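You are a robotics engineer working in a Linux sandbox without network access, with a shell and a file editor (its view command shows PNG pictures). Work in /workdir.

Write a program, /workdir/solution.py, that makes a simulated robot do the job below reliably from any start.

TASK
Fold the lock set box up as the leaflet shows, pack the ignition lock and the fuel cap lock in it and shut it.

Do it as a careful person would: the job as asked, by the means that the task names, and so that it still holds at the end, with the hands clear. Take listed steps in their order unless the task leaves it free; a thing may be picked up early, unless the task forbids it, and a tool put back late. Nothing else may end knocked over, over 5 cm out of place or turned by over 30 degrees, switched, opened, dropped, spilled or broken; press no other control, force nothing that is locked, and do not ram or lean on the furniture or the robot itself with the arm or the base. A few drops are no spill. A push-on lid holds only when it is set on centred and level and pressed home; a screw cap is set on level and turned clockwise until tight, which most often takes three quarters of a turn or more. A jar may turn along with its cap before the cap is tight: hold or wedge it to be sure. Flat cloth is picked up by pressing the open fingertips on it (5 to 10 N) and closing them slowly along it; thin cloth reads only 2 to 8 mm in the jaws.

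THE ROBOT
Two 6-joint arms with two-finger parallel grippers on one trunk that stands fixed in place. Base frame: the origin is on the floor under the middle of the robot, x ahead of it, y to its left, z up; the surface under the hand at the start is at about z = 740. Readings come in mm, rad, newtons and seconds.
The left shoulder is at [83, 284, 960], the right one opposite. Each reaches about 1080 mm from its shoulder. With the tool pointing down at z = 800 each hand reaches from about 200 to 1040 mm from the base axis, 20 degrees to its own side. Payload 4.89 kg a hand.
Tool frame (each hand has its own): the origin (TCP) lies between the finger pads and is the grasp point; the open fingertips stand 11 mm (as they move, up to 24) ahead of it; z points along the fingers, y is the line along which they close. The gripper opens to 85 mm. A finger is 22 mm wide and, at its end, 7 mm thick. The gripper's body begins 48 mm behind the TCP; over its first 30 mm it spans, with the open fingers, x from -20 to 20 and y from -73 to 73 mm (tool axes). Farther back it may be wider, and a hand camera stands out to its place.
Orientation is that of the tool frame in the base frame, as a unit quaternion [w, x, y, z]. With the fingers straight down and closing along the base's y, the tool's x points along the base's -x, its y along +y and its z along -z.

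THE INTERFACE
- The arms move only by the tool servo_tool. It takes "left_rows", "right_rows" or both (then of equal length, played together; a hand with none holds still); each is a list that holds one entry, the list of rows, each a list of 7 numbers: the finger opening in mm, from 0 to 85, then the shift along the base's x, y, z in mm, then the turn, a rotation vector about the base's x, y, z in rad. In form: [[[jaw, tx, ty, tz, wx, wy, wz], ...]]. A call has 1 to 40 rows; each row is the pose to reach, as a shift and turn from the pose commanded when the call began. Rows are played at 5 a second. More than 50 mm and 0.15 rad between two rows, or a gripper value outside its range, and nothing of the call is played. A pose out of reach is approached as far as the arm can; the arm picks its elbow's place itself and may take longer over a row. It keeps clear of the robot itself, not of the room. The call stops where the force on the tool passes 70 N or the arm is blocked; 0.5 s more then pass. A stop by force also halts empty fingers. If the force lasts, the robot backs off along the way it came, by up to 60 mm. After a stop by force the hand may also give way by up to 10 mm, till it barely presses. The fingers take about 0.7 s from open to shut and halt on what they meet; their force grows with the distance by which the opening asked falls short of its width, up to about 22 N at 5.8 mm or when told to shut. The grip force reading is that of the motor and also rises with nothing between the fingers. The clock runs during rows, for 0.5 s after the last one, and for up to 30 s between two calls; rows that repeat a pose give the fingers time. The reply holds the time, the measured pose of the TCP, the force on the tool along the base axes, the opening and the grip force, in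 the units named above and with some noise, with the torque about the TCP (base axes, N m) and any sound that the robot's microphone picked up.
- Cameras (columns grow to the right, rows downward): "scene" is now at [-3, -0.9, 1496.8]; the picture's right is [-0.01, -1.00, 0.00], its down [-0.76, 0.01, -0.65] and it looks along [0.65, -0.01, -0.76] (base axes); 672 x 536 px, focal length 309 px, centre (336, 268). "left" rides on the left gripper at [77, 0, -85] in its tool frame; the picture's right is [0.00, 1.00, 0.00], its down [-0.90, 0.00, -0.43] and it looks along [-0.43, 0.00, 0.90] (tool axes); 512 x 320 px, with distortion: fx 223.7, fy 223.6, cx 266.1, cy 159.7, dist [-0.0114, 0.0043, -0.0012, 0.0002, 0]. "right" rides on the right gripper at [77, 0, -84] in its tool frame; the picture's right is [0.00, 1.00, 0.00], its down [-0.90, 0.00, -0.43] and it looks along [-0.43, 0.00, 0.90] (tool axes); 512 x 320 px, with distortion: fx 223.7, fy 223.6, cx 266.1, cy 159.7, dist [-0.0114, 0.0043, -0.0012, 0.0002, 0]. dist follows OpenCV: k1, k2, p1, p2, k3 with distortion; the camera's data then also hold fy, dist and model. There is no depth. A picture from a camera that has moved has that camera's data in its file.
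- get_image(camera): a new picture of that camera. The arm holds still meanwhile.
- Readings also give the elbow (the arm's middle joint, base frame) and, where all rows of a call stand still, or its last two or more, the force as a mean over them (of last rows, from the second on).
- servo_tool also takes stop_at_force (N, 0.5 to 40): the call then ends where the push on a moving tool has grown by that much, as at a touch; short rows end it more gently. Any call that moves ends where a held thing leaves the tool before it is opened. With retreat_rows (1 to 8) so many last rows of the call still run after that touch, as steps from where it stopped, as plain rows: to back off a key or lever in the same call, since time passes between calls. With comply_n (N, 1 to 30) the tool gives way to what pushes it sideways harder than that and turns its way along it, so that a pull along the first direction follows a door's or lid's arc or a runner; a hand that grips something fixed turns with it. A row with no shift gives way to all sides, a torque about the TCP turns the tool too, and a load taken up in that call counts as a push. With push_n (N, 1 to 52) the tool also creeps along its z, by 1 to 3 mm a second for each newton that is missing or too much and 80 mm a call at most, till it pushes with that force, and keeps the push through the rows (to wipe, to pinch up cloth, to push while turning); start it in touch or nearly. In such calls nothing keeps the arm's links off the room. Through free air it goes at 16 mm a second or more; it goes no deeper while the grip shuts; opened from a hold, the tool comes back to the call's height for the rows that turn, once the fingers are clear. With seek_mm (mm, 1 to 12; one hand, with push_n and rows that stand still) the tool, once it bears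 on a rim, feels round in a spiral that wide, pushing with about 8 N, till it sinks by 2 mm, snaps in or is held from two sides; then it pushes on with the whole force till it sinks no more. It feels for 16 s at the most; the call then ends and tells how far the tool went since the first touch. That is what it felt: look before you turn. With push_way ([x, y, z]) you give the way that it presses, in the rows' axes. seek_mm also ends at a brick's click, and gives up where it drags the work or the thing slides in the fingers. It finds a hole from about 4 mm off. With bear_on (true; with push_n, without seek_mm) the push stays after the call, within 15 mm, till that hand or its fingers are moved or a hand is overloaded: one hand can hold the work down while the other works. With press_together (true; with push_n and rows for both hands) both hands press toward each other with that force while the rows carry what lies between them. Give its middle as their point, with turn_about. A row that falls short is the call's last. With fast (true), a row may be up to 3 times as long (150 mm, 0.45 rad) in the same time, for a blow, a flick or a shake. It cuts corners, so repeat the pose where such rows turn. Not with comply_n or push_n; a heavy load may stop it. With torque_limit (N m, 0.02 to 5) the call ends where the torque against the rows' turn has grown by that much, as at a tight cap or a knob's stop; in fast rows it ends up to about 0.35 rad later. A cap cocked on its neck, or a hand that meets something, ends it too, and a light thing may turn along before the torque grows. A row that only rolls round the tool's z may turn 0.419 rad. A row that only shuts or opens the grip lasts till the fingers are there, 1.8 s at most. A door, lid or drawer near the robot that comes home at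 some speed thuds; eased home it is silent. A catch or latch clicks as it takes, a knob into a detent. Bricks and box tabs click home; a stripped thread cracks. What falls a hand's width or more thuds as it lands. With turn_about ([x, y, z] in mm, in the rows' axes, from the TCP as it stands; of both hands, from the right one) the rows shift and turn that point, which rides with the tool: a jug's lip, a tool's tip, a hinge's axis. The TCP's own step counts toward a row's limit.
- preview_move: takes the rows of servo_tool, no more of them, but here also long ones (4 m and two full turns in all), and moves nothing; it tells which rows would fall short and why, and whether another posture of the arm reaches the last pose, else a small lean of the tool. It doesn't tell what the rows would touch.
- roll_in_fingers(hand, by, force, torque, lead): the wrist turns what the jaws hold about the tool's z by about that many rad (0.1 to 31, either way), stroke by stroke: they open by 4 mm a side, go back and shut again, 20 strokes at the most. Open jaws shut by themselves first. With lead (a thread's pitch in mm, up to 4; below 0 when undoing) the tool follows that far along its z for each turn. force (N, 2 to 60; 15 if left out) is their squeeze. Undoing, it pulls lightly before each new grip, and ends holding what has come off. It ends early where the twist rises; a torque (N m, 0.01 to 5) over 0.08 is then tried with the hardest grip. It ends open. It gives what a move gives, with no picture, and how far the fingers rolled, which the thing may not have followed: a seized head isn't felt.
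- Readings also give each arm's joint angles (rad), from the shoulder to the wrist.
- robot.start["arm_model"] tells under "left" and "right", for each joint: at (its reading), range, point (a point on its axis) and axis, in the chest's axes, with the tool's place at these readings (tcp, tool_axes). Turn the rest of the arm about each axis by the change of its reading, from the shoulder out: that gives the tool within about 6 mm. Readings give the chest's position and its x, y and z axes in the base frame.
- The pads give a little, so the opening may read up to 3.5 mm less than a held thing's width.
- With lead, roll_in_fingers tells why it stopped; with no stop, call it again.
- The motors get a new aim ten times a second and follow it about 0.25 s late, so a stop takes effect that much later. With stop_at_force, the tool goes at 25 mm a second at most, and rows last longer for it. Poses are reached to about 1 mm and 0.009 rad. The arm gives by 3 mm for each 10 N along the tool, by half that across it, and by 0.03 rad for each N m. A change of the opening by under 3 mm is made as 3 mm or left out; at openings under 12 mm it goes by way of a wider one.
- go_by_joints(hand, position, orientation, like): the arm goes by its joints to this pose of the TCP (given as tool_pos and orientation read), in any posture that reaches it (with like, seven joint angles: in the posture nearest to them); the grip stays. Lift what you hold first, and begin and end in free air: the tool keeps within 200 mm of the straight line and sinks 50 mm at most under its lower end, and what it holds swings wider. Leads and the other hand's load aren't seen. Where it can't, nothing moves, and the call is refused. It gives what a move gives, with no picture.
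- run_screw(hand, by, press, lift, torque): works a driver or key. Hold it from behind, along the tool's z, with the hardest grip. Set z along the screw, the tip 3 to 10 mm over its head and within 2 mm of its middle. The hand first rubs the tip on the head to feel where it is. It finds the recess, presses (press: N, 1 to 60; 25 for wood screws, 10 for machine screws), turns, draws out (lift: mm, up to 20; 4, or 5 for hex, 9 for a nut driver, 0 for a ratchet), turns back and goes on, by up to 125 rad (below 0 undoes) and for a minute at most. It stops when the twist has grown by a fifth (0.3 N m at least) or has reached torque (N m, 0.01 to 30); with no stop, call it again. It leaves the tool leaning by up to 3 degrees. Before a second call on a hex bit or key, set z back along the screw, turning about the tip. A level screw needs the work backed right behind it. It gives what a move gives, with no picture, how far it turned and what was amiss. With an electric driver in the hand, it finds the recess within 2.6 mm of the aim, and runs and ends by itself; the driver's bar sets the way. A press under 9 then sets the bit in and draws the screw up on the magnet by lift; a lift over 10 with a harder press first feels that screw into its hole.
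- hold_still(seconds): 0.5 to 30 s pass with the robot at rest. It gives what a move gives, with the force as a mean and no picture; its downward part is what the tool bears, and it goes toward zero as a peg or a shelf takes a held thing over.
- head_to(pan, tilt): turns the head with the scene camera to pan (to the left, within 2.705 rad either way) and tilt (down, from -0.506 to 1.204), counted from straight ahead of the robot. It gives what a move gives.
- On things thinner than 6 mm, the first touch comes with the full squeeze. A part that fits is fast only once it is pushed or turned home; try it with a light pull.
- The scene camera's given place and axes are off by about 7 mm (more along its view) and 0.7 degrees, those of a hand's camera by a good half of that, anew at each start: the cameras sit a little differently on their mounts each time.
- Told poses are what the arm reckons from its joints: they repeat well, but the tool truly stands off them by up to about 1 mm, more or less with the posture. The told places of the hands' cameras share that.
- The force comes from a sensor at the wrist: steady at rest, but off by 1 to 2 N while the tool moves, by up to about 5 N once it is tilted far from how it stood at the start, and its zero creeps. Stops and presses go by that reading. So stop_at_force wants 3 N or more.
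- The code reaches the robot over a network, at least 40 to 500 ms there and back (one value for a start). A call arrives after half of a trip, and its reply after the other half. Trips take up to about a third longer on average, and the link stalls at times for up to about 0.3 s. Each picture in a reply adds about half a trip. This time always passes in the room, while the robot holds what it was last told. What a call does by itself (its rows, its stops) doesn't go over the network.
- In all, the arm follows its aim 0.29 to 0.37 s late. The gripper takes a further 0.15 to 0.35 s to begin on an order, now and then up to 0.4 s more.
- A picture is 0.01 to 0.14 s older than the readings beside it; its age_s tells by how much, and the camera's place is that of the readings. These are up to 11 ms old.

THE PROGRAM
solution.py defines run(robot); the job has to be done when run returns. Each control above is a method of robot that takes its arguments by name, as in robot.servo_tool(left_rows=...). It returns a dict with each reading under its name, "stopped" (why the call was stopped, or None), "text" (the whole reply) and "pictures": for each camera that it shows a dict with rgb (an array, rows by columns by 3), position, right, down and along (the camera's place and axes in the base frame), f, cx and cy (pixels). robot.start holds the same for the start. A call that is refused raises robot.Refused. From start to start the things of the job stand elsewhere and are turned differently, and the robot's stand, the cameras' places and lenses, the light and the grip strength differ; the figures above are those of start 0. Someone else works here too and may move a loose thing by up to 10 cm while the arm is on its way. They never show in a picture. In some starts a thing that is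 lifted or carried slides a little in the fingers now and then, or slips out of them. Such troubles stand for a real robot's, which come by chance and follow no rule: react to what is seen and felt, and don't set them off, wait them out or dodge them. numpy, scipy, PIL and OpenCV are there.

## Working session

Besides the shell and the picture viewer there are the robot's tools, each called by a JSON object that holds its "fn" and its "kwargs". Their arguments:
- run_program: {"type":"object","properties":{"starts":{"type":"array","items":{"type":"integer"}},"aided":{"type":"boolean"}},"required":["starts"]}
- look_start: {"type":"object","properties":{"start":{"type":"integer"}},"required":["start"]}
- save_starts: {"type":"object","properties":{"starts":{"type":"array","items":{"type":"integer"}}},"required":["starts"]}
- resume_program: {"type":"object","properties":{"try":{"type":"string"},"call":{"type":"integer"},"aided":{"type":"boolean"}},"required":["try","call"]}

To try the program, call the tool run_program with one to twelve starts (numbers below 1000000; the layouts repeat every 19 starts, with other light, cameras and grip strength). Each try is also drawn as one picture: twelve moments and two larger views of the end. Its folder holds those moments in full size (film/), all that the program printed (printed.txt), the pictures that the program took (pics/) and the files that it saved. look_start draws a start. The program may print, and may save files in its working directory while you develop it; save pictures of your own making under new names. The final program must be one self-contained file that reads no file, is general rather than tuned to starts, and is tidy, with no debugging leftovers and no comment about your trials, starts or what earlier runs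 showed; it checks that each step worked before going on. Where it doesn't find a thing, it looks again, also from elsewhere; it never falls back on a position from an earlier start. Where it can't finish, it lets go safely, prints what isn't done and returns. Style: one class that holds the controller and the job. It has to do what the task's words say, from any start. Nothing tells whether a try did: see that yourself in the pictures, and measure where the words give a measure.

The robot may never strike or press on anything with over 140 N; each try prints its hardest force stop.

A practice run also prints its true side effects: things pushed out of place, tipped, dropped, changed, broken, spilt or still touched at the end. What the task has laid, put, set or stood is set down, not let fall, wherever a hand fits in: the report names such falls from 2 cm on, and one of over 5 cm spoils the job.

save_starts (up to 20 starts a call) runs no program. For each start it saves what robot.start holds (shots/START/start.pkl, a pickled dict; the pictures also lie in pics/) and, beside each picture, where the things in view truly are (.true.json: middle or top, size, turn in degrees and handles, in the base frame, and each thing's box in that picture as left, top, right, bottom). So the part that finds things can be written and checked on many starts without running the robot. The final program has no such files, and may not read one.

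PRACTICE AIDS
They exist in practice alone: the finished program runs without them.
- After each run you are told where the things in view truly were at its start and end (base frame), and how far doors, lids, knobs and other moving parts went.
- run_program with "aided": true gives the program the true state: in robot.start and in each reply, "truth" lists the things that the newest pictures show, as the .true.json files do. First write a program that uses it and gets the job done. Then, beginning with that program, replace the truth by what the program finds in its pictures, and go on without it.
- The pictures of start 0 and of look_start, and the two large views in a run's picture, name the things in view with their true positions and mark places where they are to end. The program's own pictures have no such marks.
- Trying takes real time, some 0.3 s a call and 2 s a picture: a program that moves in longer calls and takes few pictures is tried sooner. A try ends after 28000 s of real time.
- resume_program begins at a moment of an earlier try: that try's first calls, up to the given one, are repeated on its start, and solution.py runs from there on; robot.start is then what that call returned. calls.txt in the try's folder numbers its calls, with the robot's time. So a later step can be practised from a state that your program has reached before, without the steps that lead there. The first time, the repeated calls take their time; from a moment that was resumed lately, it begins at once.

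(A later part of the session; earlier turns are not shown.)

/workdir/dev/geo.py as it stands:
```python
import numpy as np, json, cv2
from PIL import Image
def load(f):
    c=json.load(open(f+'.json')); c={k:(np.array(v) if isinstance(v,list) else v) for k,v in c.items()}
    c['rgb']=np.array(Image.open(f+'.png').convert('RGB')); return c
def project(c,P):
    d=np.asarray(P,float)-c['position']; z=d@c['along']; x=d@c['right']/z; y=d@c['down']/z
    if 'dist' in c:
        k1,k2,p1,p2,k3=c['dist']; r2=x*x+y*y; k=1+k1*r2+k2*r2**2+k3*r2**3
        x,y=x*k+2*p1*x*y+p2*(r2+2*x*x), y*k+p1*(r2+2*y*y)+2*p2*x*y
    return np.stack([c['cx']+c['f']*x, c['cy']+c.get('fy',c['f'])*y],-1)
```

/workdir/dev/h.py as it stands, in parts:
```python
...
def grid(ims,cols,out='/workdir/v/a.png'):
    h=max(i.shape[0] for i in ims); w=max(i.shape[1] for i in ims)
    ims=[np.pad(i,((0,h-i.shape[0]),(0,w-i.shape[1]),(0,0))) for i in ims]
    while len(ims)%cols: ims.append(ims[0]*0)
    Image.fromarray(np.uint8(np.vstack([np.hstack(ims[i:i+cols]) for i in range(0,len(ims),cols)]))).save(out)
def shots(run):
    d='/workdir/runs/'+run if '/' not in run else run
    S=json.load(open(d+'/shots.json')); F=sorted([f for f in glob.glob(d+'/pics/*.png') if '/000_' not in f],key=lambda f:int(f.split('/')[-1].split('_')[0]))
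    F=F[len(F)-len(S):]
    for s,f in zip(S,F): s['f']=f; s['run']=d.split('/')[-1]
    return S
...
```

{"fn": "run_program", "kwargs": {"starts": [643427,414048,177160,92225], "aided": true}}

```text
start 643427: the program ran to its end; ended at 1181 s after 611 calls; force stops 0; side effects: set fuel was dropped, not set down; fuel cap lock was let fall 7 cm into its place; picture: runs/063_start643427/film.png
truly, at the start (base frame, mm): lock set box middle [788.0, 115.0, 741.0], turned 159.0 degrees; ignition lock middle [897.0, -140.0, 757.0], turned 26.0 degrees; lock set box inside top [787.0, 114.0, 743.0], turned 159.0 degrees; fuel cap lock middle [658.0, 448.0, 756.0], turned 36.0 degrees; lock set box right lid wing middle [623.0, -18.0, 741.0], turned to 0.0 degrees (shut 90.0, open 0.0); lock set box right front ear middle [715.0, 246.0, 741.0], turned to -0.0 degrees (shut 90.0, open 0.0); lock set box lid flap middle [691.0, -131.0, 741.0], turned to 0.0 degrees (shut 90.0, open 0.0); lock set box lid middle [722.0, -54.0, 741.0], turned to -0.0 degrees (shut 90.0, open 0.0); lock set box right back ear middle [646.0, 71.0, 741.0], turned to 0.0 degrees (shut 90.0, open 0.0); lock set box back wall middle [754.0, 28.0, 741.0], turned to -0.0 degrees (shut 90.0, open 0.0); lock set box right side middle [680.0, 157.0, 741.0], turned to 0.0 degrees (shut 90.0, open 0.0); lock set box inner wall middle [842.0, 253.0, 741.0], turned to 0.0 degrees (shut 90.0, open 0.0); lock set box wall top middle [832.0, 228.0, 741.0], turned to -0.0 degrees (shut 90.0, open 0.0); lock set box left lid wing middle [818.0, -95.0, 741.0], turned to 0.0 degrees (shut 90.0, open 0.0); lock set box front wall middle [822.0, 202.0, 741.0], turned to -0.0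 degrees (shut 90.0, open 0.0)
truly, at the end (base frame, mm): 
truly, parts that move: lock set box right lid wing turns from 90 (shut) to 0 (open) degrees: 0 at the start, 0 to 160.6 on the way, 95.8 at the end; lock set box right front ear turns from 90 (shut) to 0 (open) degrees: -0 at the start, -14.6 to 146.1 on the way, 89.6 at the end; lock set box lid flap turns from 90 (shut) to 0 (open) degrees: 0 at the start, 0 to 105.9 on the way, 86.6 at the end; lock set box lid turns from 90 (shut) to 0 (open) degrees: -0 at the start, -0.1 to 93.2 on the way, 93.2 at the end; lock set box right back ear turns from 90 (shut) to 0 (open) degrees: 0 at the start, -14.6 to 146.9 on the way, 89.5 at the end; lock set box back wall turns from 90 (shut) to 0 (open) degrees: -0 at the start, -0.9 to 90.5 on the way, 88.1 at the end; lock set box right side turns from 90 (shut) to 0 (open) degrees: 0 at the start, 0 to 141.5 on the way, 89.7 at the end; lock set box inner wall turns from 90 (shut) to 0 (open) degrees: 0 at the start, -0.1 to 122.3 on the way, 90.3 at the end

start 414048: the program ran to its end; ended at 1830 s after 982 calls; force stops 0; side effects: set fuel was dropped, not set down; fuel cap lock was let fall 7 cm into its place; picture: runs/063_start414048/film.png
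truly, at the start (base frame, mm): lock set box middle [642.0, 36.0, 741.0], turned -38.0 degrees; ignition lock middle [626.0, -381.0, 757.0], turned 118.0 degrees; lock set box inside top [643.0, 37.0, 743.0], turned -38.0 degrees; fuel cap lock middle [712.0, 395.0, 756.0], turned 177.0 degrees; lock set box inner wall middle [550.0, -80.0, 741.0], turned to 0.0 degrees (shut 90.0, open 0.0); lock set box wall top middle [567.0, -59.0, 741.0], turned to -0.0 degrees (shut 90.0, open 0.0); lock set box front wall middle [584.0, -37.0, 741.0], turned to -0.0 degrees (shut 90.0, open 0.0); lock set box right front ear middle [674.0, -110.0, 741.0], turned to -0.0 degrees (shut 90.0, open 0.0); lock set box left lid wing middle [674.0, 245.0, 741.0], turned to 0.0 degrees (shut 90.0, open 0.0); lock set box left back ear middle [609.0, 180.0, 741.0], turned to 0.0 degrees (shut 90.0, open 0.0); lock set box left front ear middle [493.0, 33.0, 741.0], turned to -0.0 degrees (shut 90.0, open 0.0); lock set box lid middle [755.0, 178.0, 741.0], turned to -0.0 degrees (shut 90.0, open 0.0); lock set box lid flap middle [807.0, 243.0, 741.0], turned to 0.0 degrees (shut 90.0, open 0.0); lock set box right side middle [733.0, -36.0, 741.0], turned to 0.0 degrees (shut 90.0, open 0.0); lock set box back wall middle [700.0, 109.0, 741.0], turned to -0.0 degrees (shut 90.0, open 0.0); lock set box left side middle [551.0, 108.0, 741.0], turned to 0.0 degrees (shut 90.0, open 0.0)
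truly, at the end (base frame, mm): lock set box middle [615.0, -68.0, 741.0], turned 0.0 degrees; ignition lock middle [586.0, -64.0, 759.0], turned -131.0 degrees; lock set box inside top [615.0, -67.0, 743.0], turned 0.0 degrees; fuel cap lock middle [661.0, -35.0, 759.0], turned 18.0 degrees
truly, parts that move: lock set box inner wall turns from 90 (shut) to 0 (open) degrees: 0 at the start, -0.1 to 122.7 on the way, 94.4 at the end; lock set box wall top turns from 90 (shut) to 0 (open) degrees: -0 at the start, -0 to 91.7 on the way, 84.7 at the end; lock set box front wall turns from 90 (shut) to 0 (open) degrees: -0 at the start, -0 to 90.8 on the way, 89.4 at the end; lock set box right front ear turns from 90 (shut) to 0 (open) degrees: -0 at the start, -18.2 to 145.1 on the way, 89.6 at the end; lock set box left lid wing turns from 90 (shut) to 0 (open) degrees: 0 at the start, 0 to 159.3 on the way, 94.9 at the end; lock set box left back ear turns from 90 (shut) to 0 (open) degrees: 0 at the start, -17.6 to 144.8 on the way, 89.4 at the end; lock set box left front ear turns from 90 (shut) to 0 (open) degrees: -0 at the start, -17.6 to 142.9 on the way, 89.6 at the end; lock set box lid turns from 90 (shut) to 0 (open) degrees: -0 at the start, -0.2 to 90.8 on the way, 90.8 at the end

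start 177160: the program ran to its end; ended at 2171 s after 1177 calls; force stops 0; side effects: set fuel was dropped, not set down; fuel cap lock was let fall 7 cm into its place; picture: runs/063_start177160/film.png
truly, at the start (base frame, mm): lock set box middle [634.0, 33.0, 741.0], turned -155.0 degrees; ignition lock middle [613.0, -323.0, 757.0], turned -116.0 degrees; lock set box inside top [634.0, 31.0, 743.0], turned -155.0 degrees; fuel cap lock middle [769.0, 421.0, 756.0], turned -151.0 degrees; lock set box right lid wing middle [617.0, -179.0, 741.0], turned to 0.0 degrees (shut 90.0, open 0.0); lock set box right back ear middle [568.0, -100.0, 741.0], turned to 0.0 degrees (shut 90.0, open 0.0); lock set box right side middle [529.0, -17.0, 741.0], turned to 0.0 degrees (shut 90.0, open 0.0); lock set box lid middle [711.0, -132.0, 741.0], turned to -0.0 degrees (shut 90.0, open 0.0); lock set box back wall middle [673.0, -52.0, 741.0], turned to -0.0 degrees (shut 90.0, open 0.0); lock set box lid flap middle [746.0, -207.0, 741.0], turned to 0.0 degrees (shut 90.0, open 0.0); lock set box left front ear middle [698.0, 168.0, 741.0], turned to -0.0 degrees (shut 90.0, open 0.0); lock set box inner wall middle [571.0, 166.0, 741.0], turned to 0.0 degrees (shut 90.0, open 0.0); lock set box right front ear middle [489.0, 69.0, 741.0], turned to -0.0 degrees (shut 90.0, open 0.0); lock set box wall top middle [582.0, 142.0, 741.0], turned to -0.0 degrees (shut 90.0, open 0.0); lock set box front wall middle [594.0, 117.0, 741.0], turned to -0.0 degrees (shut 90.0, open 0.0); lock set box left lid wing middle [807.0, -90.0, 741.0], turned to 0.0 degrees (shut 90.0, open 0.0)
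truly, at the end (base frame, mm): 
truly, parts that move: lock set box right lid wing turns from 90 (shut) to 0 (open) degrees: 0 at the start, 0 to 158 on the way, 94.2 at the end; lock set box right back ear turns from 90 (shut) to 0 (open) degrees: 0 at the start, -18.1 to 144.1 on the way, 89.5 at the end; lock set box right side turns from 90 (shut) to 0 (open) degrees: 0 at the start, 0 to 142.5 on the way, 89.4 at the end; lock set box lid turns from 90 (shut) to 0 (open) degrees: -0 at the start, -0.2 to 92.6 on the way, 92.6 at the end; lock set box back wall turns from 90 (shut) to 0 (open) degrees: -0 at the start, -1.1 to 90.5 on the way, 89 at the end; lock set box lid flap turns from 90 (shut) to 0 (open) degrees: 0 at the start, 0 to 109.8 on the way, 87.4 at the end; lock set box left front ear turns from 90 (shut) to 0 (open) degrees: -0 at the start, -12.9 to 145.3 on the way, 89.6 at the end; lock set box inner wall turns from 90 (shut) to 0 (open) degrees: 0 at the start, -0.1 to 122 on the way, 90.4 at the end

start 92225: the program ran to its end; ended at 4823 s after 2607 calls; force stops 0; side effects: set fuel was dropped, not set down; fuel cap lock was let fall 6 cm into its place; picture: runs/063_start92225/film.png
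truly, at the start (base frame, mm): lock set box middle [680.0, 32.0, 741.0], turned 157.0 degrees; ignition lock middle [635.0, -294.0, 757.0], turned -173.0 degrees; lock set box inside top [680.0, 30.0, 743.0], turned 157.0 degrees; fuel cap lock middle [589.0, 468.0, 756.0], turned -130.0 degrees; lock set box lid flap middle [575.0, -211.0, 741.0], turned to 0.0 degrees (shut 90.0, open 0.0); lock set box right lid wing middle [511.0, -95.0, 741.0], turned to 0.0 degrees (shut 90.0, open 0.0); lock set box lid middle [608.0, -134.0, 741.0], turned to -0.0 degrees (shut 90.0, open 0.0); lock set box back wall middle [643.0, -54.0, 741.0], turned to -0.0 degrees (shut 90.0, open 0.0); lock set box right back ear middle [538.0, -7.0, 741.0], turned to 0.0 degrees (shut 90.0, open 0.0); lock set box left lid wing middle [704.0, -179.0, 741.0], turned to 0.0 degrees (shut 90.0, open 0.0); lock set box right front ear middle [612.0, 165.0, 741.0], turned to -0.0 degrees (shut 90.0, open 0.0); lock set box left back ear middle [750.0, -99.0, 741.0], turned to 0.0 degrees (shut 90.0, open 0.0); lock set box right side middle [574.0, 78.0, 741.0], turned to 0.0 degrees (shut 90.0, open 0.0); lock set box inner wall middle [739.0, 167.0, 741.0], turned to 0.0 degrees (shut 90.0, open 0.0); lock set box wall top middle [728.0, 143.0, 741.0], turned to -0.0 degrees (shut 90.0, open 0.0); lock set box front wall middle [717.0, 118.0, 741.0], turned to -0.0 degrees (shut 90.0, open 0.0)
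truly, at the end (base frame, mm): lock set box middle [767.0, 187.0, 741.0], turned 75.0 degrees; ignition lock middle [760.0, 213.0, 760.0], turned 25.0 degrees; lock set box inside top [765.0, 188.0, 743.0], turned 75.0 degrees; fuel cap lock middle [685.0, 180.0, 759.0], turned 48.0 degrees; lock set box right lid wing middle [610.0, 317.0, 759.0], turned to 94.5 degrees (shut 90.0, open 0.0); lock set box lid flap middle [517.0, 252.0, 756.0], turned to 49.4 degrees (shut 90.0, open 0.0)
truly, parts that move: lock set box lid flap turns from 90 (shut) to 0 (open) degrees: 0 at the start, 0 to 101.6 on the way, 49.4 at the end; lock set box right lid wing turns from 90 (shut) to 0 (open) degrees: 0 at the start, 0 to 159.1 on the way, 94.5 at the end; lock set box lid turns from 90 (shut) to 0 (open) degrees: -0 at the start, -0.1 to 0.1 on the way, -0 at the end; lock set box back wall turns from 90 (shut) to 0 (open) degrees: -0 at the start, -1.1 to 0.2 on the way, 0 at the end; lock set box right back ear turns from 90 (shut) to 0 (open) degrees: 0 at the start, -18.2 to 143.9 on the way, 82.6 at the end; lock set box left lid wing turns from 90 (shut) to 0 (open) degrees: 0 at the start, 0 to 158.7 on the way, 94.3 at the end; lock set box right front ear turns from 90 (shut) to 0 (open) degrees: -0 at the start, -18.2 to 144.7 on the way, 89.6 at the end; lock set box left back ear turns from 90 (shut) to 0 (open) degrees: 0 at the start, -16.5 to 145.5 on the way, 51.6 at the end
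The fuel cap lock has slipped out of the fingers and has to be picked up again.
The fuel cap lock has slipped out of the fingers and has to be picked up again.
The ignition lock has slipped out of the fingers and has to be picked up again.
The ignition lock has slipped out of the fingers and has to be picked up again.
```

```bash
cd /workdir; for d in runs/063_*; do echo "== $d"; cat $d/trials.txt | sed "s/'tilt', //g"; done
```

```text
== runs/063_start177160
0 fue table True call 277 + 55 ([666, 323, 764], 61) pushes 1 -> ok [([585, 80, 760], 0), ([660, 83, 759], 0)] [ 614.   85. -180.]
1 fue wall True call 360 + 43 ([671, 244, 756], 180) pushes 0 -> ok [([584, 81, 760], 0), ([660, 83, 759], 180)] [ 614.   85. -180.]
2 fue tray True call 435 + 60 ([655, 49, 759], 180) pushes 0 -> the ignition lock is nowhere to be seen [([584, 81, 760], 0), ([655, 49, 759], 180)] [ 614.   85. -180.]
3 fue wall False call 561 + 57 ([655, 49, 759], 180) pushes 0 -> the ignition lock is nowhere to be seen [([584, 81, 760], 0), ([655, 49, 759], 180)] [ 614.   85. -180.]
4 fue table False call 687 + 60 ([655, 49, 759], 180) pushes 0 -> the ignition lock is nowhere to be seen [([584, 81, 760], 0), ([655, 49, 759], 180)] [ 614.   85. -180.]
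5 fue tray False call 819 + 57 ([655, 49, 759], 180) pushes 0 -> the ignition lock is nowhere to be seen [([584, 81, 760], 0), ([655, 49, 759], 180)] [ 614.   85. -180.]
6 fue wall False call 948 + 60 ([655, 49, 759], 180) pushes 0 -> the ignition lock is nowhere to be seen [([584, 81, 760], 0), ([655, 49, 759], 180)] [ 614.   85. -180.]
7 ERR the ignition lock is nowhere to be seen
shut
== runs/063_start414048
0 fue table True call 265 + 43 ([628, -292, 756], 0) pushes 0 -> ok [([585, -64, 760], 0), ([660, -67, 759], 0)] [615. -68.  -1.]
1 fue wall True call 336 + 43 ([651, -225, 756], 180) pushes 0 -> ok [([585, -65, 760], 0), ([660, -67, 759], 180)] [614. -68.  -1.]
2 fue tray True call 411 + 43 ([672, -62, 759], 180) pushes 0 -> ok [([584, -64, 760], 0), ([660, -68, 759], 180)] [615. -68.  -1.]
3 fue wall True call 482 + 43 ([683, -232, 756], 0) pushes 0 -> ok [([585, -64, 760], 0), ([660, -67, 759], 0)] [615. -68.  -1.]
4 fue table True call 557 + 55 ([562, -256, 764], 61) pushes 1 -> ok [([585, -64, 760], 0), ([660, -66, 759], 0)] [614. -68.  -1.]
5 fue tray True call 644 + 50 ([672, -53, 767], 60) pushes 1 -> ok [([586, -65, 760], 0), ([661, -35, 759], 0)] [616. -68.  -1.]
6 fue wall False call 772 + 38 ([661, -35, 759], 0) pushes 0 -> ok [([587, -65, 760], 0), ([661, -35, 759], 0)] [616. -68.  -0.]
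7 ign wall True call 838 + 39 ([707, -222, 756], 135) pushes 0 -> ok [([586, -65, 759], 124), ([661, -35, 759], 0)] [616. -67.  -0.]
8 ign wall True call 905 + 39 ([711, -190, 756], 124) pushes 0 -> ok [([586, -62, 759], 124), ([661, -35, 759], 0)] [616. -67.  -0.]
shut
== runs/063_start643427
0 fue table True call 288 + 55 ([814, 293, 764], 61) pushes 1 -> ok [([682, 65, 760], 0), ([759, 65, 759], 0)] [ 712.   67. -180.]
1 fue wall True call 371 + 43 ([737, 234, 756], 180) pushes 0 -> ok [([681, 64, 760], 0), ([760, 66, 759], 180)] [ 711.   67. -180.]
2 fue tray True call 446 + 66 ([744, 63, 759], 180) pushes 0 -> the fuel cap lock is nowhere to be seen [([681, 64, 760], 0), ([744, 63, 759], 180)] [ 711.   67. -180.]
3 ERR the fuel cap lock is nowhere to be seen
shut
== runs/063_start92225
0 fue table True call 294 + 72 ([606, 287, 756], 0) pushes 1 -> ok [([582, 60, 760], 0), ([655, 60, 759], 0)] [ 612.   64. -181.]
1 fue wall True call 394 + 71 ([628, 65, 759], 180) pushes 0 -> ok [([568, 64, 760], 0), ([659, 61, 759], 180)] [ 613.   64. -182.]
2 fue tray True call 497 + 49 ([669, 19, 759], 180) pushes 0 -> ok [([585, 112, 760], 0), ([657, 62, 759], 180)] [614. 112. 170.]
3 fue wall True call 580 + 400 ([684, 180, 759], 180) pushes 0 -> the ignition lock could not be put in the tray [([770, 218, 760], 0), ([684, 180, 759], 180)] [767. 189.  76.]
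4 fue table False call 1058 + 400 ([684, 180, 759], 180) pushes 0 -> the ignition lock could not be put in the tray [([771, 219, 760], 0), ([684, 180, 759], 180)] [768. 190.  76.]
5 fue tray False call 1536 + 400 ([685, 180, 759], 180) pushes 0 -> the ignition lock could not be put in the tray [([771, 218, 760], 0), ([685, 180, 759], 180)] [768. 189.  76.]
6 fue wall False call 2014 + 394 ([685, 180, 759], 180) pushes 0 -> the ignition lock could not be put in the tray [([771, 218, 760], 0), ([685, 180, 759], 180)] [768. 189.  76.]
7 ign wall True call 2436 + 83 ([854, 125, 775], 31) pushes 0 -> the ignition lock is nowhere to be seen [([760, 213, 760], 0), ([685, 180, 759], 180)] [768. 189.  76.]
8 ERR the ignition lock is nowhere to be seen
8, in call
    r=LockSetPacker.call(s,name,**kw); s.n+=1
  File "solution.py", line 139, in call
    reply = getattr(self.robot, name)(**arguments)
           ~~~~~~~~~~~~^^
Refused: row 1 steps farther than a row can; nothing moved
```

```bash
cd /workdir && f(){ awk -v a=$2 -v b=$3 '/^[0-9]+ /{n=$1} n>=a&&n<=b' runs/063_start$1/log.txt | sed -E 's/ (B|F|I|L[a-z]*|R[a-z]|T|Fl)=-?[0-9]+//g' | grep -v -E "stand_aside|look_round|look_from:[0-9]+<[a-z_]+ box|fit_box|map_table" | cut -c1-215; }; f 92225 497 545; echo; f 92225 580 625
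```

```text
497 look_from:281<look_at_box PIC right box(-0.2,-0.2,-0.3) ign[568 64 760] fue[669 19 759]
499 look_from:281<look_at_box PIC left box(-0.3,-0.4,-0.4) ign[568 64 760] fue[669 19 759]
500 look_from:281<look_at_box PIC right box(-0.3,-0.4,-0.4) ign[568 64 760] fue[669 19 759]
   # see_locks {'ign': {'mid': [562.9, 67.0], 'len': 103.23, 'bre': 46.65, 'hea': -66.22, 'fac': None}, 'fue': {'mid': [670.9, 25.1], 'len': 56.03, 'bre': 43.95, 'hea': 25.43, 'fac': 115.43}}  
   # see_locks {'ign': {'mid': [569.7, 63.6], 'len': 102.68, 'bre': 47.25, 'hea': -61.97, 'fac': None}, 'fue': {'mid': [671.1, 16.4], 'len': 57.04, 'bre': 51.75, 'hea': -12.04, 'fac': None}}  
506 look_from:281<look_down PIC left box(-0.2,-0.3,-0.3) ign[568 64 760] fue[669 19 759]
   # see_locks {'ign': {'mid': [567.8, 64.8], 'len': 104.42, 'bre': 47.01, 'hea': -62.15, 'fac': None}}  
507 grasp:1104<pack_locks F[-45.5 0.3 74.9]f[1 0 1]w85 box(-0.2,-0.3,-0.4) ign[568 64 760] fue[669 19 759]
508 grasp:1105<pack_locks PIC left box(-0.2,-0.3,-0.4) ign[568 64 760] fue[669 19 759]
   # see_locks {'ign': {'mid': [570.0, 61.5], 'len': 106.21, 'bre': 46.29, 'hea': -62.05, 'fac': None}}  
509 grasp:1108<pack_locks F[-45.5 0.3 64.1]f[1 0 1]w44 box(-0.2,-0.3,-0.4) ign[568 64 760] fue[669 19 759]
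510 grasp:1109<pack_locks F[-45.2 0.8 10.1]f[0 0 4]w44 box(-0.2,-0.3,-0.4) ign[568 64 760] fue[669 19 759]
511 grasp:1110<pack_locks F[-44.9 0.4 10.1]f[0 1 5]w30 box(-0.2,-0.3,-0.4) ign[568 64 760] fue[669 19 759]
512 grasp:1111<pack_locks F[-44.9 0.3 10.1]f[0 1 6]w30 box(-0.2,-0.3,-0.4) ign[568 64 760] fue[669 19 759]
513 carry:1126<transfer F[-30.8 3.5 73.8]f[0 0 -1]w30 box(-0.2,-0.3,-0.4) ign[583 61 824] fue[669 19 759]
514 lower:1132<transfer F[-30.4 3.2 9.9]f[1 0 0]w30 box(-0.2,-0.3,-0.4) ign[583 61 760] fue[669 19 759] STOP stopped in row 18 (left hand): the force on the tool changed by as much as was asked; the commanded pose n
515 release:258<transfer F[-30.4 3.2 11.2]f[1 0 1]w41 box(-0.2,-0.3,-0.4) ign[583 61 760] fue[669 19 759]
516 release:259<transfer F[-30.5 3.1 110.3]f[1 0 0]w41 box(-0.2,-0.3,-0.4) ign[583 61 760] fue[669 19 759]
517 transfer:1152<pack_locks F[-30.4 3.2 110.2]f[1 0 0]w41 box(-0.2,-0.3,-0.4)
519 look_from:281<look_at_box PIC left box(-0.3,-0.3,-0.4) ign[583 61 760] fue[669 19 759]
520 look_from:281<look_at_box PIC right box(-0.1,-0.3,-0.3) ign[583 61 760] fue[669 19 759]
   # see_locks {'fue': {'mid': [670.8, 25.0], 'len': 55.96, 'bre': 44.07, 'hea': 24.48, 'fac': 114.48}, 'ign': {'mid': [576.7, 62.1], 'len': 102.2, 'bre': 46.94, 'hea': -56.54, 'fac': None}}  
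   # see_locks {'fue': {'mid': [671.4, 16.0], 'len': 56.9, 'bre': 51.29, 'hea': -11.55, 'fac': None}, 'ign': {'mid': [584.7, 60.3], 'len': 102.74, 'bre': 47.1, 'hea': -51.43, 'fac': None}}  
526 look_from:281<look_down PIC left box(-0.3,-0.6,-0.3) ign[583 61 760] fue[669 19 759]
   # see_locks {'fue': {'mid': [670.8, 15.7], 'len': 56.22, 'bre': 52.47, 'hea': -1.49, 'fac': None}}  
527 grasp:1104<pack_locks F[59.1 46.2 71.1]f[1 0 1]w85 box(-0.3,-0.6,-0.3) ign[583 61 760] fue[669 19 759]
528 grasp:1105<pack_locks PIC left box(-0.3,-0.6,-0.3) ign[583 61 760] fue[669 19 759]
   # see_locks {'fue': {'mid': [672.1, 18.2], 'len': 57.55, 'bre': 44.79, 'hea': -0.64, 'fac': 89.36}}  
529 grasp:1108<pack_locks F[59. 46.2 69.3]f[1 0 1]w80 box(-0.3,-0.6,-0.3) ign[583 61 760] fue[669 19 759]
530 grasp:1109<pack_locks F[59.1 46.3 15. ]f[1 0 1]w80 box(-0.3,-0.6,-0.3) ign[583 61 760] fue[669 19 759]
531 grasp:1110<pack_locks F[59. 46.1 9.6]f[1 0 3]w60 box(4.1,3.4,-2.6) ign[588 57 760] fue[669 17 759]
532 grasp:1111<pack_locks F[59. 46.2 9.7]f[1 1 4]w60 box(4.1,3.4,-2.6) ign[588 57 760] fue[668 17 759]
533 carry:1126<transfer F[47.3 1.7 73.6]f[1 1 -3]w60 box(0.8,-49.6,-9.2)t5 ign[585 114 816] fue[657 62 823]
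534 lower:1132<transfer F[47.3 1.9 9.5]f[0 0 2]w59 box(-0.4,-48.8,-8.8) ign[585 112 760] fue[657 61 759] STOP stopped in row 18 (left hand): the force on the tool changed by as much as was asked; the commanded pose 
535 release:258<transfer F[47.3 2.1 12.3]f[1 0 1]w70 box(-0.4,-48.8,-8.8) ign[585 112 760] fue[657 62 759]
536 release:259<transfer F[47.1 2.2 110. ]f[0 0 0]w70 box(-0.4,-48.8,-8.8) ign[585 112 760] fue[657 62 759]
537 transfer:1152<pack_locks F[47. 2.3 110.1]f[1 0 0]w70 box(-0.4,-48.8,-8.8)
539 look_from:281<look_at_box PIC left box(-0.4,-48.8,-8.8) ign[585 112 760] fue[657 62 759]
540 look_from:281<look_at_box PIC right box(-0.4,-48.8,-8.8) ign[585 112 760] fue[657 62 759]
545 look_from:281<look_at_box PIC left box(1.6,2.2,-0.0) ign[585 112 760] fue[657 62 759]

580 look_from:281<look_at_box PIC right box(3.9,-2.2,-0.8) ign[771 222 760] fue[684 180 759]
582 look_from:281<look_at_box PIC left box(1.1,0.3,0.0) ign[771 222 760] fue[684 180 759]
583 look_from:281<look_at_box PIC right box(1.1,0.3,0.0) ign[771 222 760] fue[684 180 759]
   # see_locks {'fue': {'mid': [685.2, 179.4], 'len': 52.86, 'bre': 48.44, 'hea': 112.18, 'fac': None}}  
   # see_locks {'fue': {'mid': [684.2, 177.1], 'len': 55.83, 'bre': 50.29, 'hea': 123.62, 'fac': None}}  
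589 look_from:281<look_down PIC left box(1.2,0.1,0.0) ign[771 222 760] fue[684 180 759]
   # see_locks {'ign': {'mid': [773.4, 222.7], 'len': 105.82, 'bre': 47.57, 'hea': 24.43, 'fac': None}}  
590 grasp:1104<pack_locks F[-33.7 2.5 74.4]f[0 -1 1]w85 box(1.2,0.1,0.0) ign[771 222 760] fue[684 180 759]
591 grasp:1105<pack_locks PIC left box(1.2,0.1,0.0) ign[771 222 760] fue[684 180 759]
   # see_locks {'ign': {'mid': [778.3, 224.0], 'len': 111.41, 'bre': 46.65, 'hea': 24.47, 'fac': None}}  
592 grasp:1108<pack_locks F[-33.8 2.5 63.5]f[0 -1 1]w44 box(1.2,0.1,0.0) ign[771 222 760] fue[684 180 759]
593 grasp:1109<pack_locks F[-33.9 2.2 10.1]f[0 -1 2]w44 box(1.2,0.1,0.0) ign[771 222 760] fue[684 180 759]
594 grasp:1110<pack_locks F[-33.7 2. 10.3]f[0 0 6]w30 box(1.2,0.1,0.0) ign[771 222 760] fue[684 180 759]
595 grasp:1111<pack_locks F[-33.7 2. 10.3]f[0 0 6]w30 box(1.2,0.1,0.0) ign[771 222 760] fue[684 180 759]
596 carry:1126<transfer F[-29.5 2.8 73.7]f[0 0 -2]w30 box(1.2,0.1,0.0) ign[770 218 823] fue[684 180 759]
597 lower:1132<transfer F[-29.6 2.9 10.2]f[0 -1 1]w30 box(1.2,0.1,0.0) ign[770 218 760] fue[684 180 759] STOP stopped in row 18 (left hand): the force on the tool changed by as much as was asked; the commanded pose 
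598 release:258<transfer F[-29.5 2.9 11.4]f[0 -1 1]w41 box(1.2,0.1,0.0) ign[770 218 760] fue[684 180 759]
599 release:259<transfer F[-29.8 3.1 109.8]f[0 -1 0]w41 box(1.2,0.1,0.0) ign[770 218 760] fue[684 180 759]
600 transfer:1152<pack_locks F[-29.7 3.2 110. ]f[0 -1 0]w41 box(1.2,0.1,0.0)
602 look_from:281<look_at_box PIC left box(1.2,0.1,0.0) ign[770 218 760] fue[684 180 759]
603 look_from:281<look_at_box PIC right box(1.2,0.1,0.0) ign[770 218 760] fue[684 180 759]
   # see_locks {'fue': {'mid': [686.1, 180.3], 'len': 53.21, 'bre': 51.58, 'hea': 112.22, 'fac': None}}  
   # see_locks {'fue': {'mid': [684.2, 177.0], 'len': 55.89, 'bre': 50.71, 'hea': 123.27, 'fac': None}}  
609 look_from:281<look_down PIC left box(1.2,0.2,-0.0) ign[770 218 760] fue[684 180 759]
   # see_locks {'ign': {'mid': [771.9, 217.7], 'len': 105.74, 'bre': 47.96, 'hea': 25.93, 'fac': None}}  
610 grasp:1104<pack_locks F[-29.2 2.6 74.6]f[0 0 0]w85 box(1.2,0.1,-0.0) ign[770 218 760] fue[684 180 759]
611 grasp:1105<pack_locks PIC left box(1.2,0.2,-0.0) ign[770 218 760] fue[684 180 759]
   # see_locks {'ign': {'mid': [776.4, 219.4], 'len': 111.6, 'bre': 46.67, 'hea': 25.9, 'fac': None}}  
612 grasp:1108<pack_locks F[-29.1 2.7 63.7]f[0 0 1]w44 box(1.2,0.2,-0.0) ign[770 218 760] fue[684 180 759]
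613 grasp:1109<pack_locks F[-28.8 2.6 10.2]f[0 0 2]w44 box(1.2,0.2,-0.0) ign[770 218 760] fue[684 180 759]
614 grasp:1110<pack_locks F[-29.2 2.5 9.9]f[0 0 5]w30 box(1.2,0.2,-0.0) ign[770 217 760] fue[684 180 759]
615 grasp:1111<pack_locks F[-29.2 2.5 9.9]f[0 0 5]w30 box(1.2,0.2,-0.0) ign[770 217 760] fue[684 180 759]
616 carry:1126<transfer F[-30.2 3.3 74.1]f[0 0 -2]w30 box(1.2,0.2,-0.0) ign[770 218 824] fue[684 180 759]
617 lower:1132<transfer F[-30.1 3. 10.3]f[0 0 -1]w30 box(1.2,0.2,-0.0) ign[770 218 760] fue[684 180 759] STOP stopped in row 18 (left hand): the force on the tool changed by as much as was asked; the commanded pose 
618 release:258<transfer F[-30.1 2.9 11.6]f[0 0 0]w41 box(1.2,0.2,-0.0) ign[770 218 760] fue[684 180 759]
619 release:259<transfer F[-30.1 3.8 109.9]f[0 0 0]w41 box(1.2,0.2,-0.0) ign[770 218 760] fue[684 180 759]
620 transfer:1152<pack_locks F[-30.1 3.9 109.8]f[0 0 0]w41 box(1.2,0.2,-0.0)
622 look_from:281<look_at_box PIC left box(1.2,0.1,-0.0) ign[770 218 760] fue[684 180 759]
623 look_from:281<look_at_box PIC right box(1.2,0.1,-0.0) ign[770 218 760] fue[684 180 759]
   # see_locks {'fue': {'mid': [686.2, 181.0], 'len': 56.14, 'bre': 50.77, 'hea': 110.23, 'fac': None}}  
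   # see_locks {'fue': {'mid': [684.7, 177.3], 'len': 56.01, 'bre': 50.79, 'hea': 124.36, 'fac': None}}  
```

```bash
cd /workdir/dev && cat > show.py <<'E'
from h import *
ims=[]
for a in sys.argv[1:]:
    run,lo,hi=a.split(':'); S=[x for x in shots(glob.glob('/workdir/runs/'+run)[0]) if int(lo)<=x['n']<=int(hi) and x['cam']!='scene' and ('examine' in x['where'] or 'grasp' in x['where'])]
    for x in S[:3]:
        im=np.array(Image.open(x['f']).convert('RGB'))[:260,66:466].copy(); cv2.putText(im,f"{run[-6:]} {x['n']}",(2,14),0,.5,(255,255,0),1); ims.append(im)
grid(ims,4)
E
python3 show.py '063*177160:435:470' '063*643427:446:490' '063*92225:497:530' '063*92225:580:625' '063*414048:644:700' '063*92225:394:440'
```

```text
(no output)
```

View /workdir/v/a.png

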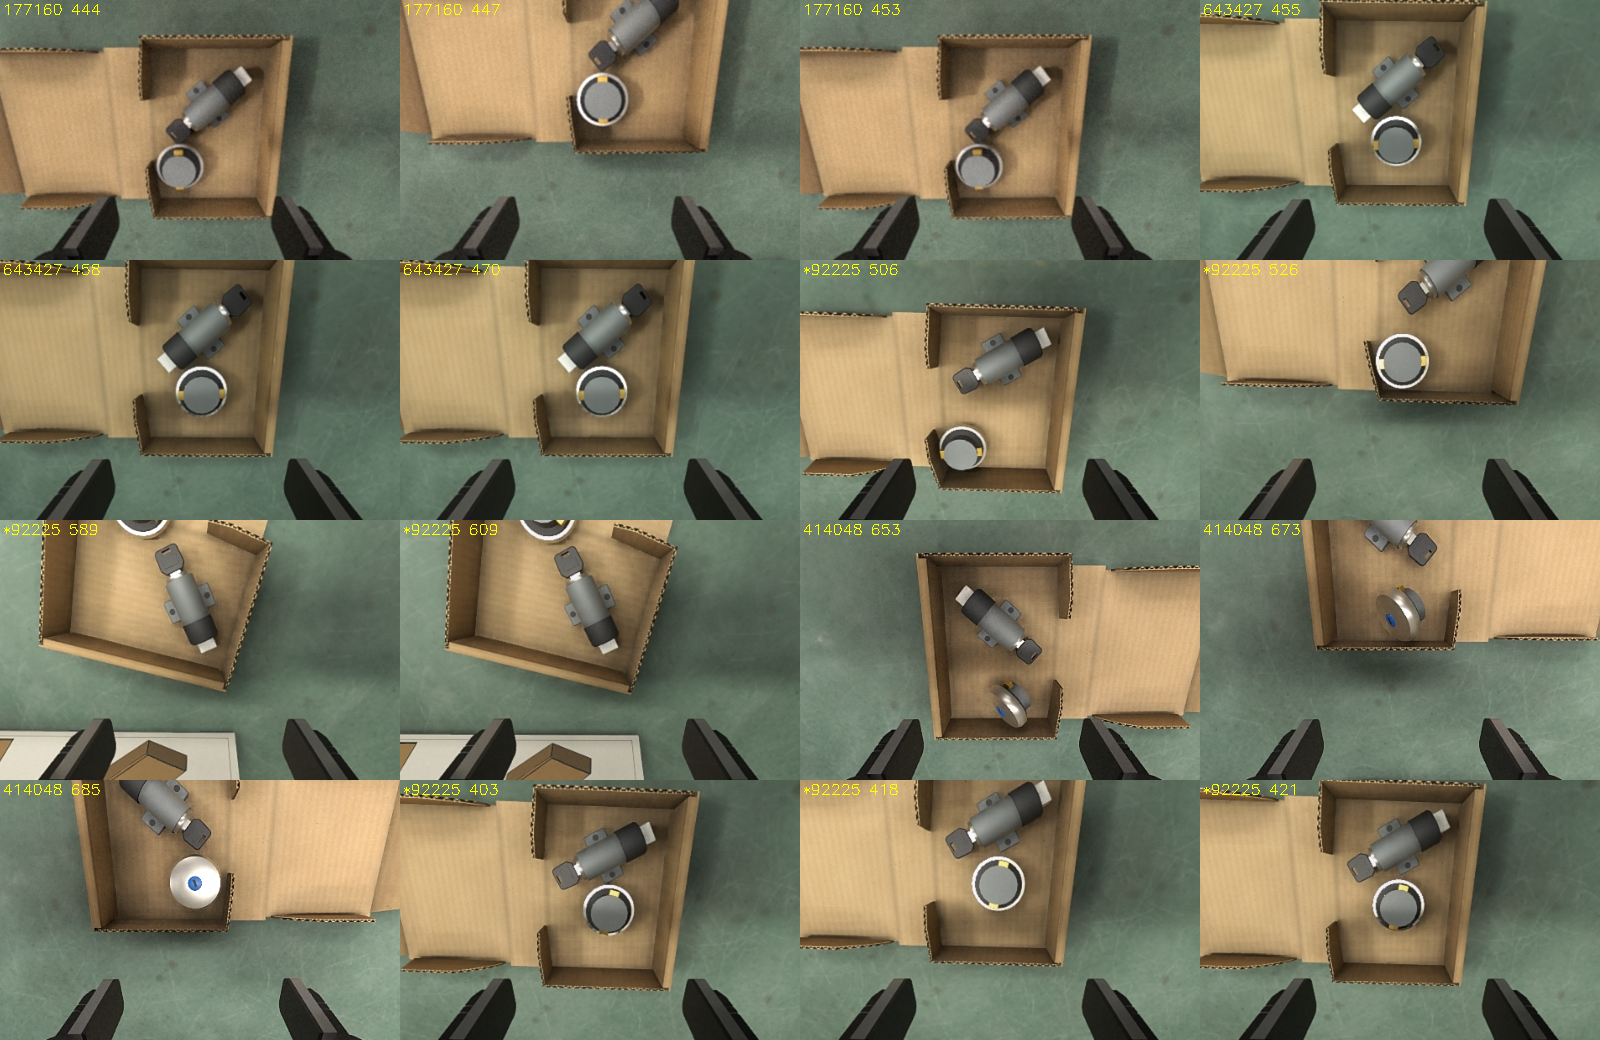

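```bash
cd /workdir && sed -n 1,85p src/3_model.py; grep -n "angles.update\|angles\[" src/6_fold.py
```

```text
    # ------------------------------------------------------------------ model of the box

    def build_model(self):
        """Sets up the panels, a map of which panel lies where, and points along the cut edges."""
        self.panels = {}
        for name, (parent, point, way, half) in MIDDLE_PANELS.items():
            self.panels[name] = (parent, point, way, half + [(-u, v) for u, v in half[::-1]])
        for name, (parent, point, way, outline) in PAIRED_PANELS.items():
            for s, tag in ((1, "+"), (-1, "-")):
                self.panels[name + tag] = (parent + tag * (parent in PAIRED_PANELS), (s * point[0], point[1]),
                                           (s * way[0], way[1]), [(s * u, v) for u, v in outline[::s]])
        self.panel_map = np.zeros((1200, 1200), np.uint8)
        for k, panel in enumerate(self.panels.values()):
            cv2.fillPoly(self.panel_map, [np.int32((np.array(panel[3]) + 300) * 32)], k + 1, shift=4)
        self.edges = {}
        for name, outline in [(name, panel[3]) for name, panel in self.panels.items()] + [("tray", TRAY_TOP)]:
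            corners = np.array([(*corner, 0)[:3] for corner in outline], float)
            points, outward = [], []
            for p, q in zip(corners, np.roll(corners, -1, 0)):
                length = np.linalg.norm(q - p)
                count = int(length / 4.5)
                points += [p + (q - p) * (i + 1) / (count + 1) for i in range(count)]
                outward += [np.cross(q - p, Z) / length] * count
            points, outward = np.array(points), np.array(outward)
            cut = outward[:, 1] < 0.5 if name == "tray" else self.panel_at(points + 1.2 * outward) == 0
            self.edges[name] = points[cut], outward[cut]

    def panel_at(self, points):
        cells = np.clip(np.nan_to_num((points[..., :2] + 300) * 2 + 0.5), 0, 1199).astype(int)
        return self.panel_map[cells[..., 1], cells[..., 0]]

    def box_axes(self, pose):
        return turn(Z, pose[2]) @ np.diag([self.mirror, 1.0, 1.0]), np.array([pose[0], pose[1], TABLE_Z])

    def panel_frames(self, pose, angles):
        """For each panel the map from the flat blank's middle plane to the base frame."""
        axes, origin = self.box_axes(pose)
        frames = {}
        for name, (parent, point, way, _) in self.panels.items():
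            matrix, shift = frames.get(parent, (axes, origin + Z * CARD / 2))
            if angles.get(name):
                bend, point = turn([way[1], -way[0], 0], angles[name]), np.array([*point, 0.0])
                matrix, shift = matrix @ bend, shift + matrix @ (point - bend @ point)
            frames[name] = matrix, shift
        return frames

    def cast(self, frames, eye, rays):
        """The number of the first panel on each ray (0 for none) and how far along the ray it lies."""
        first, nearest = np.zeros(rays.shape[:-1], int), np.full(rays.shape[:-1], np.inf)
        for k, (matrix, shift) in enumerate(frames.values()):
            start, ways = (eye - shift) @ matrix, rays @ matrix
            far = -start[2] / np.where(abs(ways[..., 2]) < 1e-9, 1e-9, ways[..., 2])
            hit = (self.panel_at(start + ways * far[..., None]) == k + 1) & (far > 0) & (far < nearest)
            first[hit], nearest[hit] = k + 1, far[hit]
        return first, nearest

    # ------------------------------------------------------------------ cameras

    def camera_frame(self, pic, mount=None):
        """The camera's axes and place, corrected for how it sits on its mount."""
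        mount = self.mounts[pic["name"]] if mount is None else mount
        axes = np.column_stack([pic["right"], pic["down"], pic["along"]])
        return axes @ turn(mount[3:], 1), pic["position"] + axes @ mount[:3]

    def project(self, pic, points, mount=None):
        axes, eye = self.camera_frame(pic, mount)
        seen = (points - eye) @ axes
        depth = np.maximum(seen[..., 2], 1.0)
        x, y = np.clip(seen[..., 0] / depth, -2, 2), np.clip(seen[..., 1] / depth, -2, 2)
        k1, k2, p1, p2, k3 = pic.get("dist", np.zeros(5))
        r2 = x * x + y * y
        k = 1 + r2 * (k1 + r2 * (k2 + r2 * k3))
        x, y = x * k + 2 * p1 * x * y + p2 * (r2 + 2 * x * x), y * k + p1 * (r2 + 2 * y * y) + 2 * p2 * x * y
        return np.stack([pic["cx"] + pic["f"] * x, pic["cy"] + pic.get("fy", pic["f"]) * y], -1)

    def rays(self, pic, pixels):
        lens = np.array([[pic["f"], 0, pic["cx"]], [0, pic.get("fy", pic["f"]), pic["cy"]], [0, 0, 1]])
        flat = cv2.undistortPoints(np.float64(pixels).reshape(-1, 1, 2), lens, np.float64(pic.get("dist", np.zeros(5))))
        return np.pad(flat[:, 0], ((0, 0), (0, 1)), constant_values=1) @ self.camera_frame(pic)[0].T

    @staticmethod
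    def sample(pic, pixels):
        """The colours at these pixels; black outside the picture."""
        pixels = np.float32(pixels)
66:            self.angles.update({name: least[name] for name in left})
68:            self.angles.update({name: self.measure_angle(pics, name) for name in left})
69:            left = [name for name in left if self.angles[name] < least[name]]
157:        self.angles.update(dict.fromkeys(("front", "rim", "inner", "side+", "side-", "front ear+", "front ear-"), 90))
```

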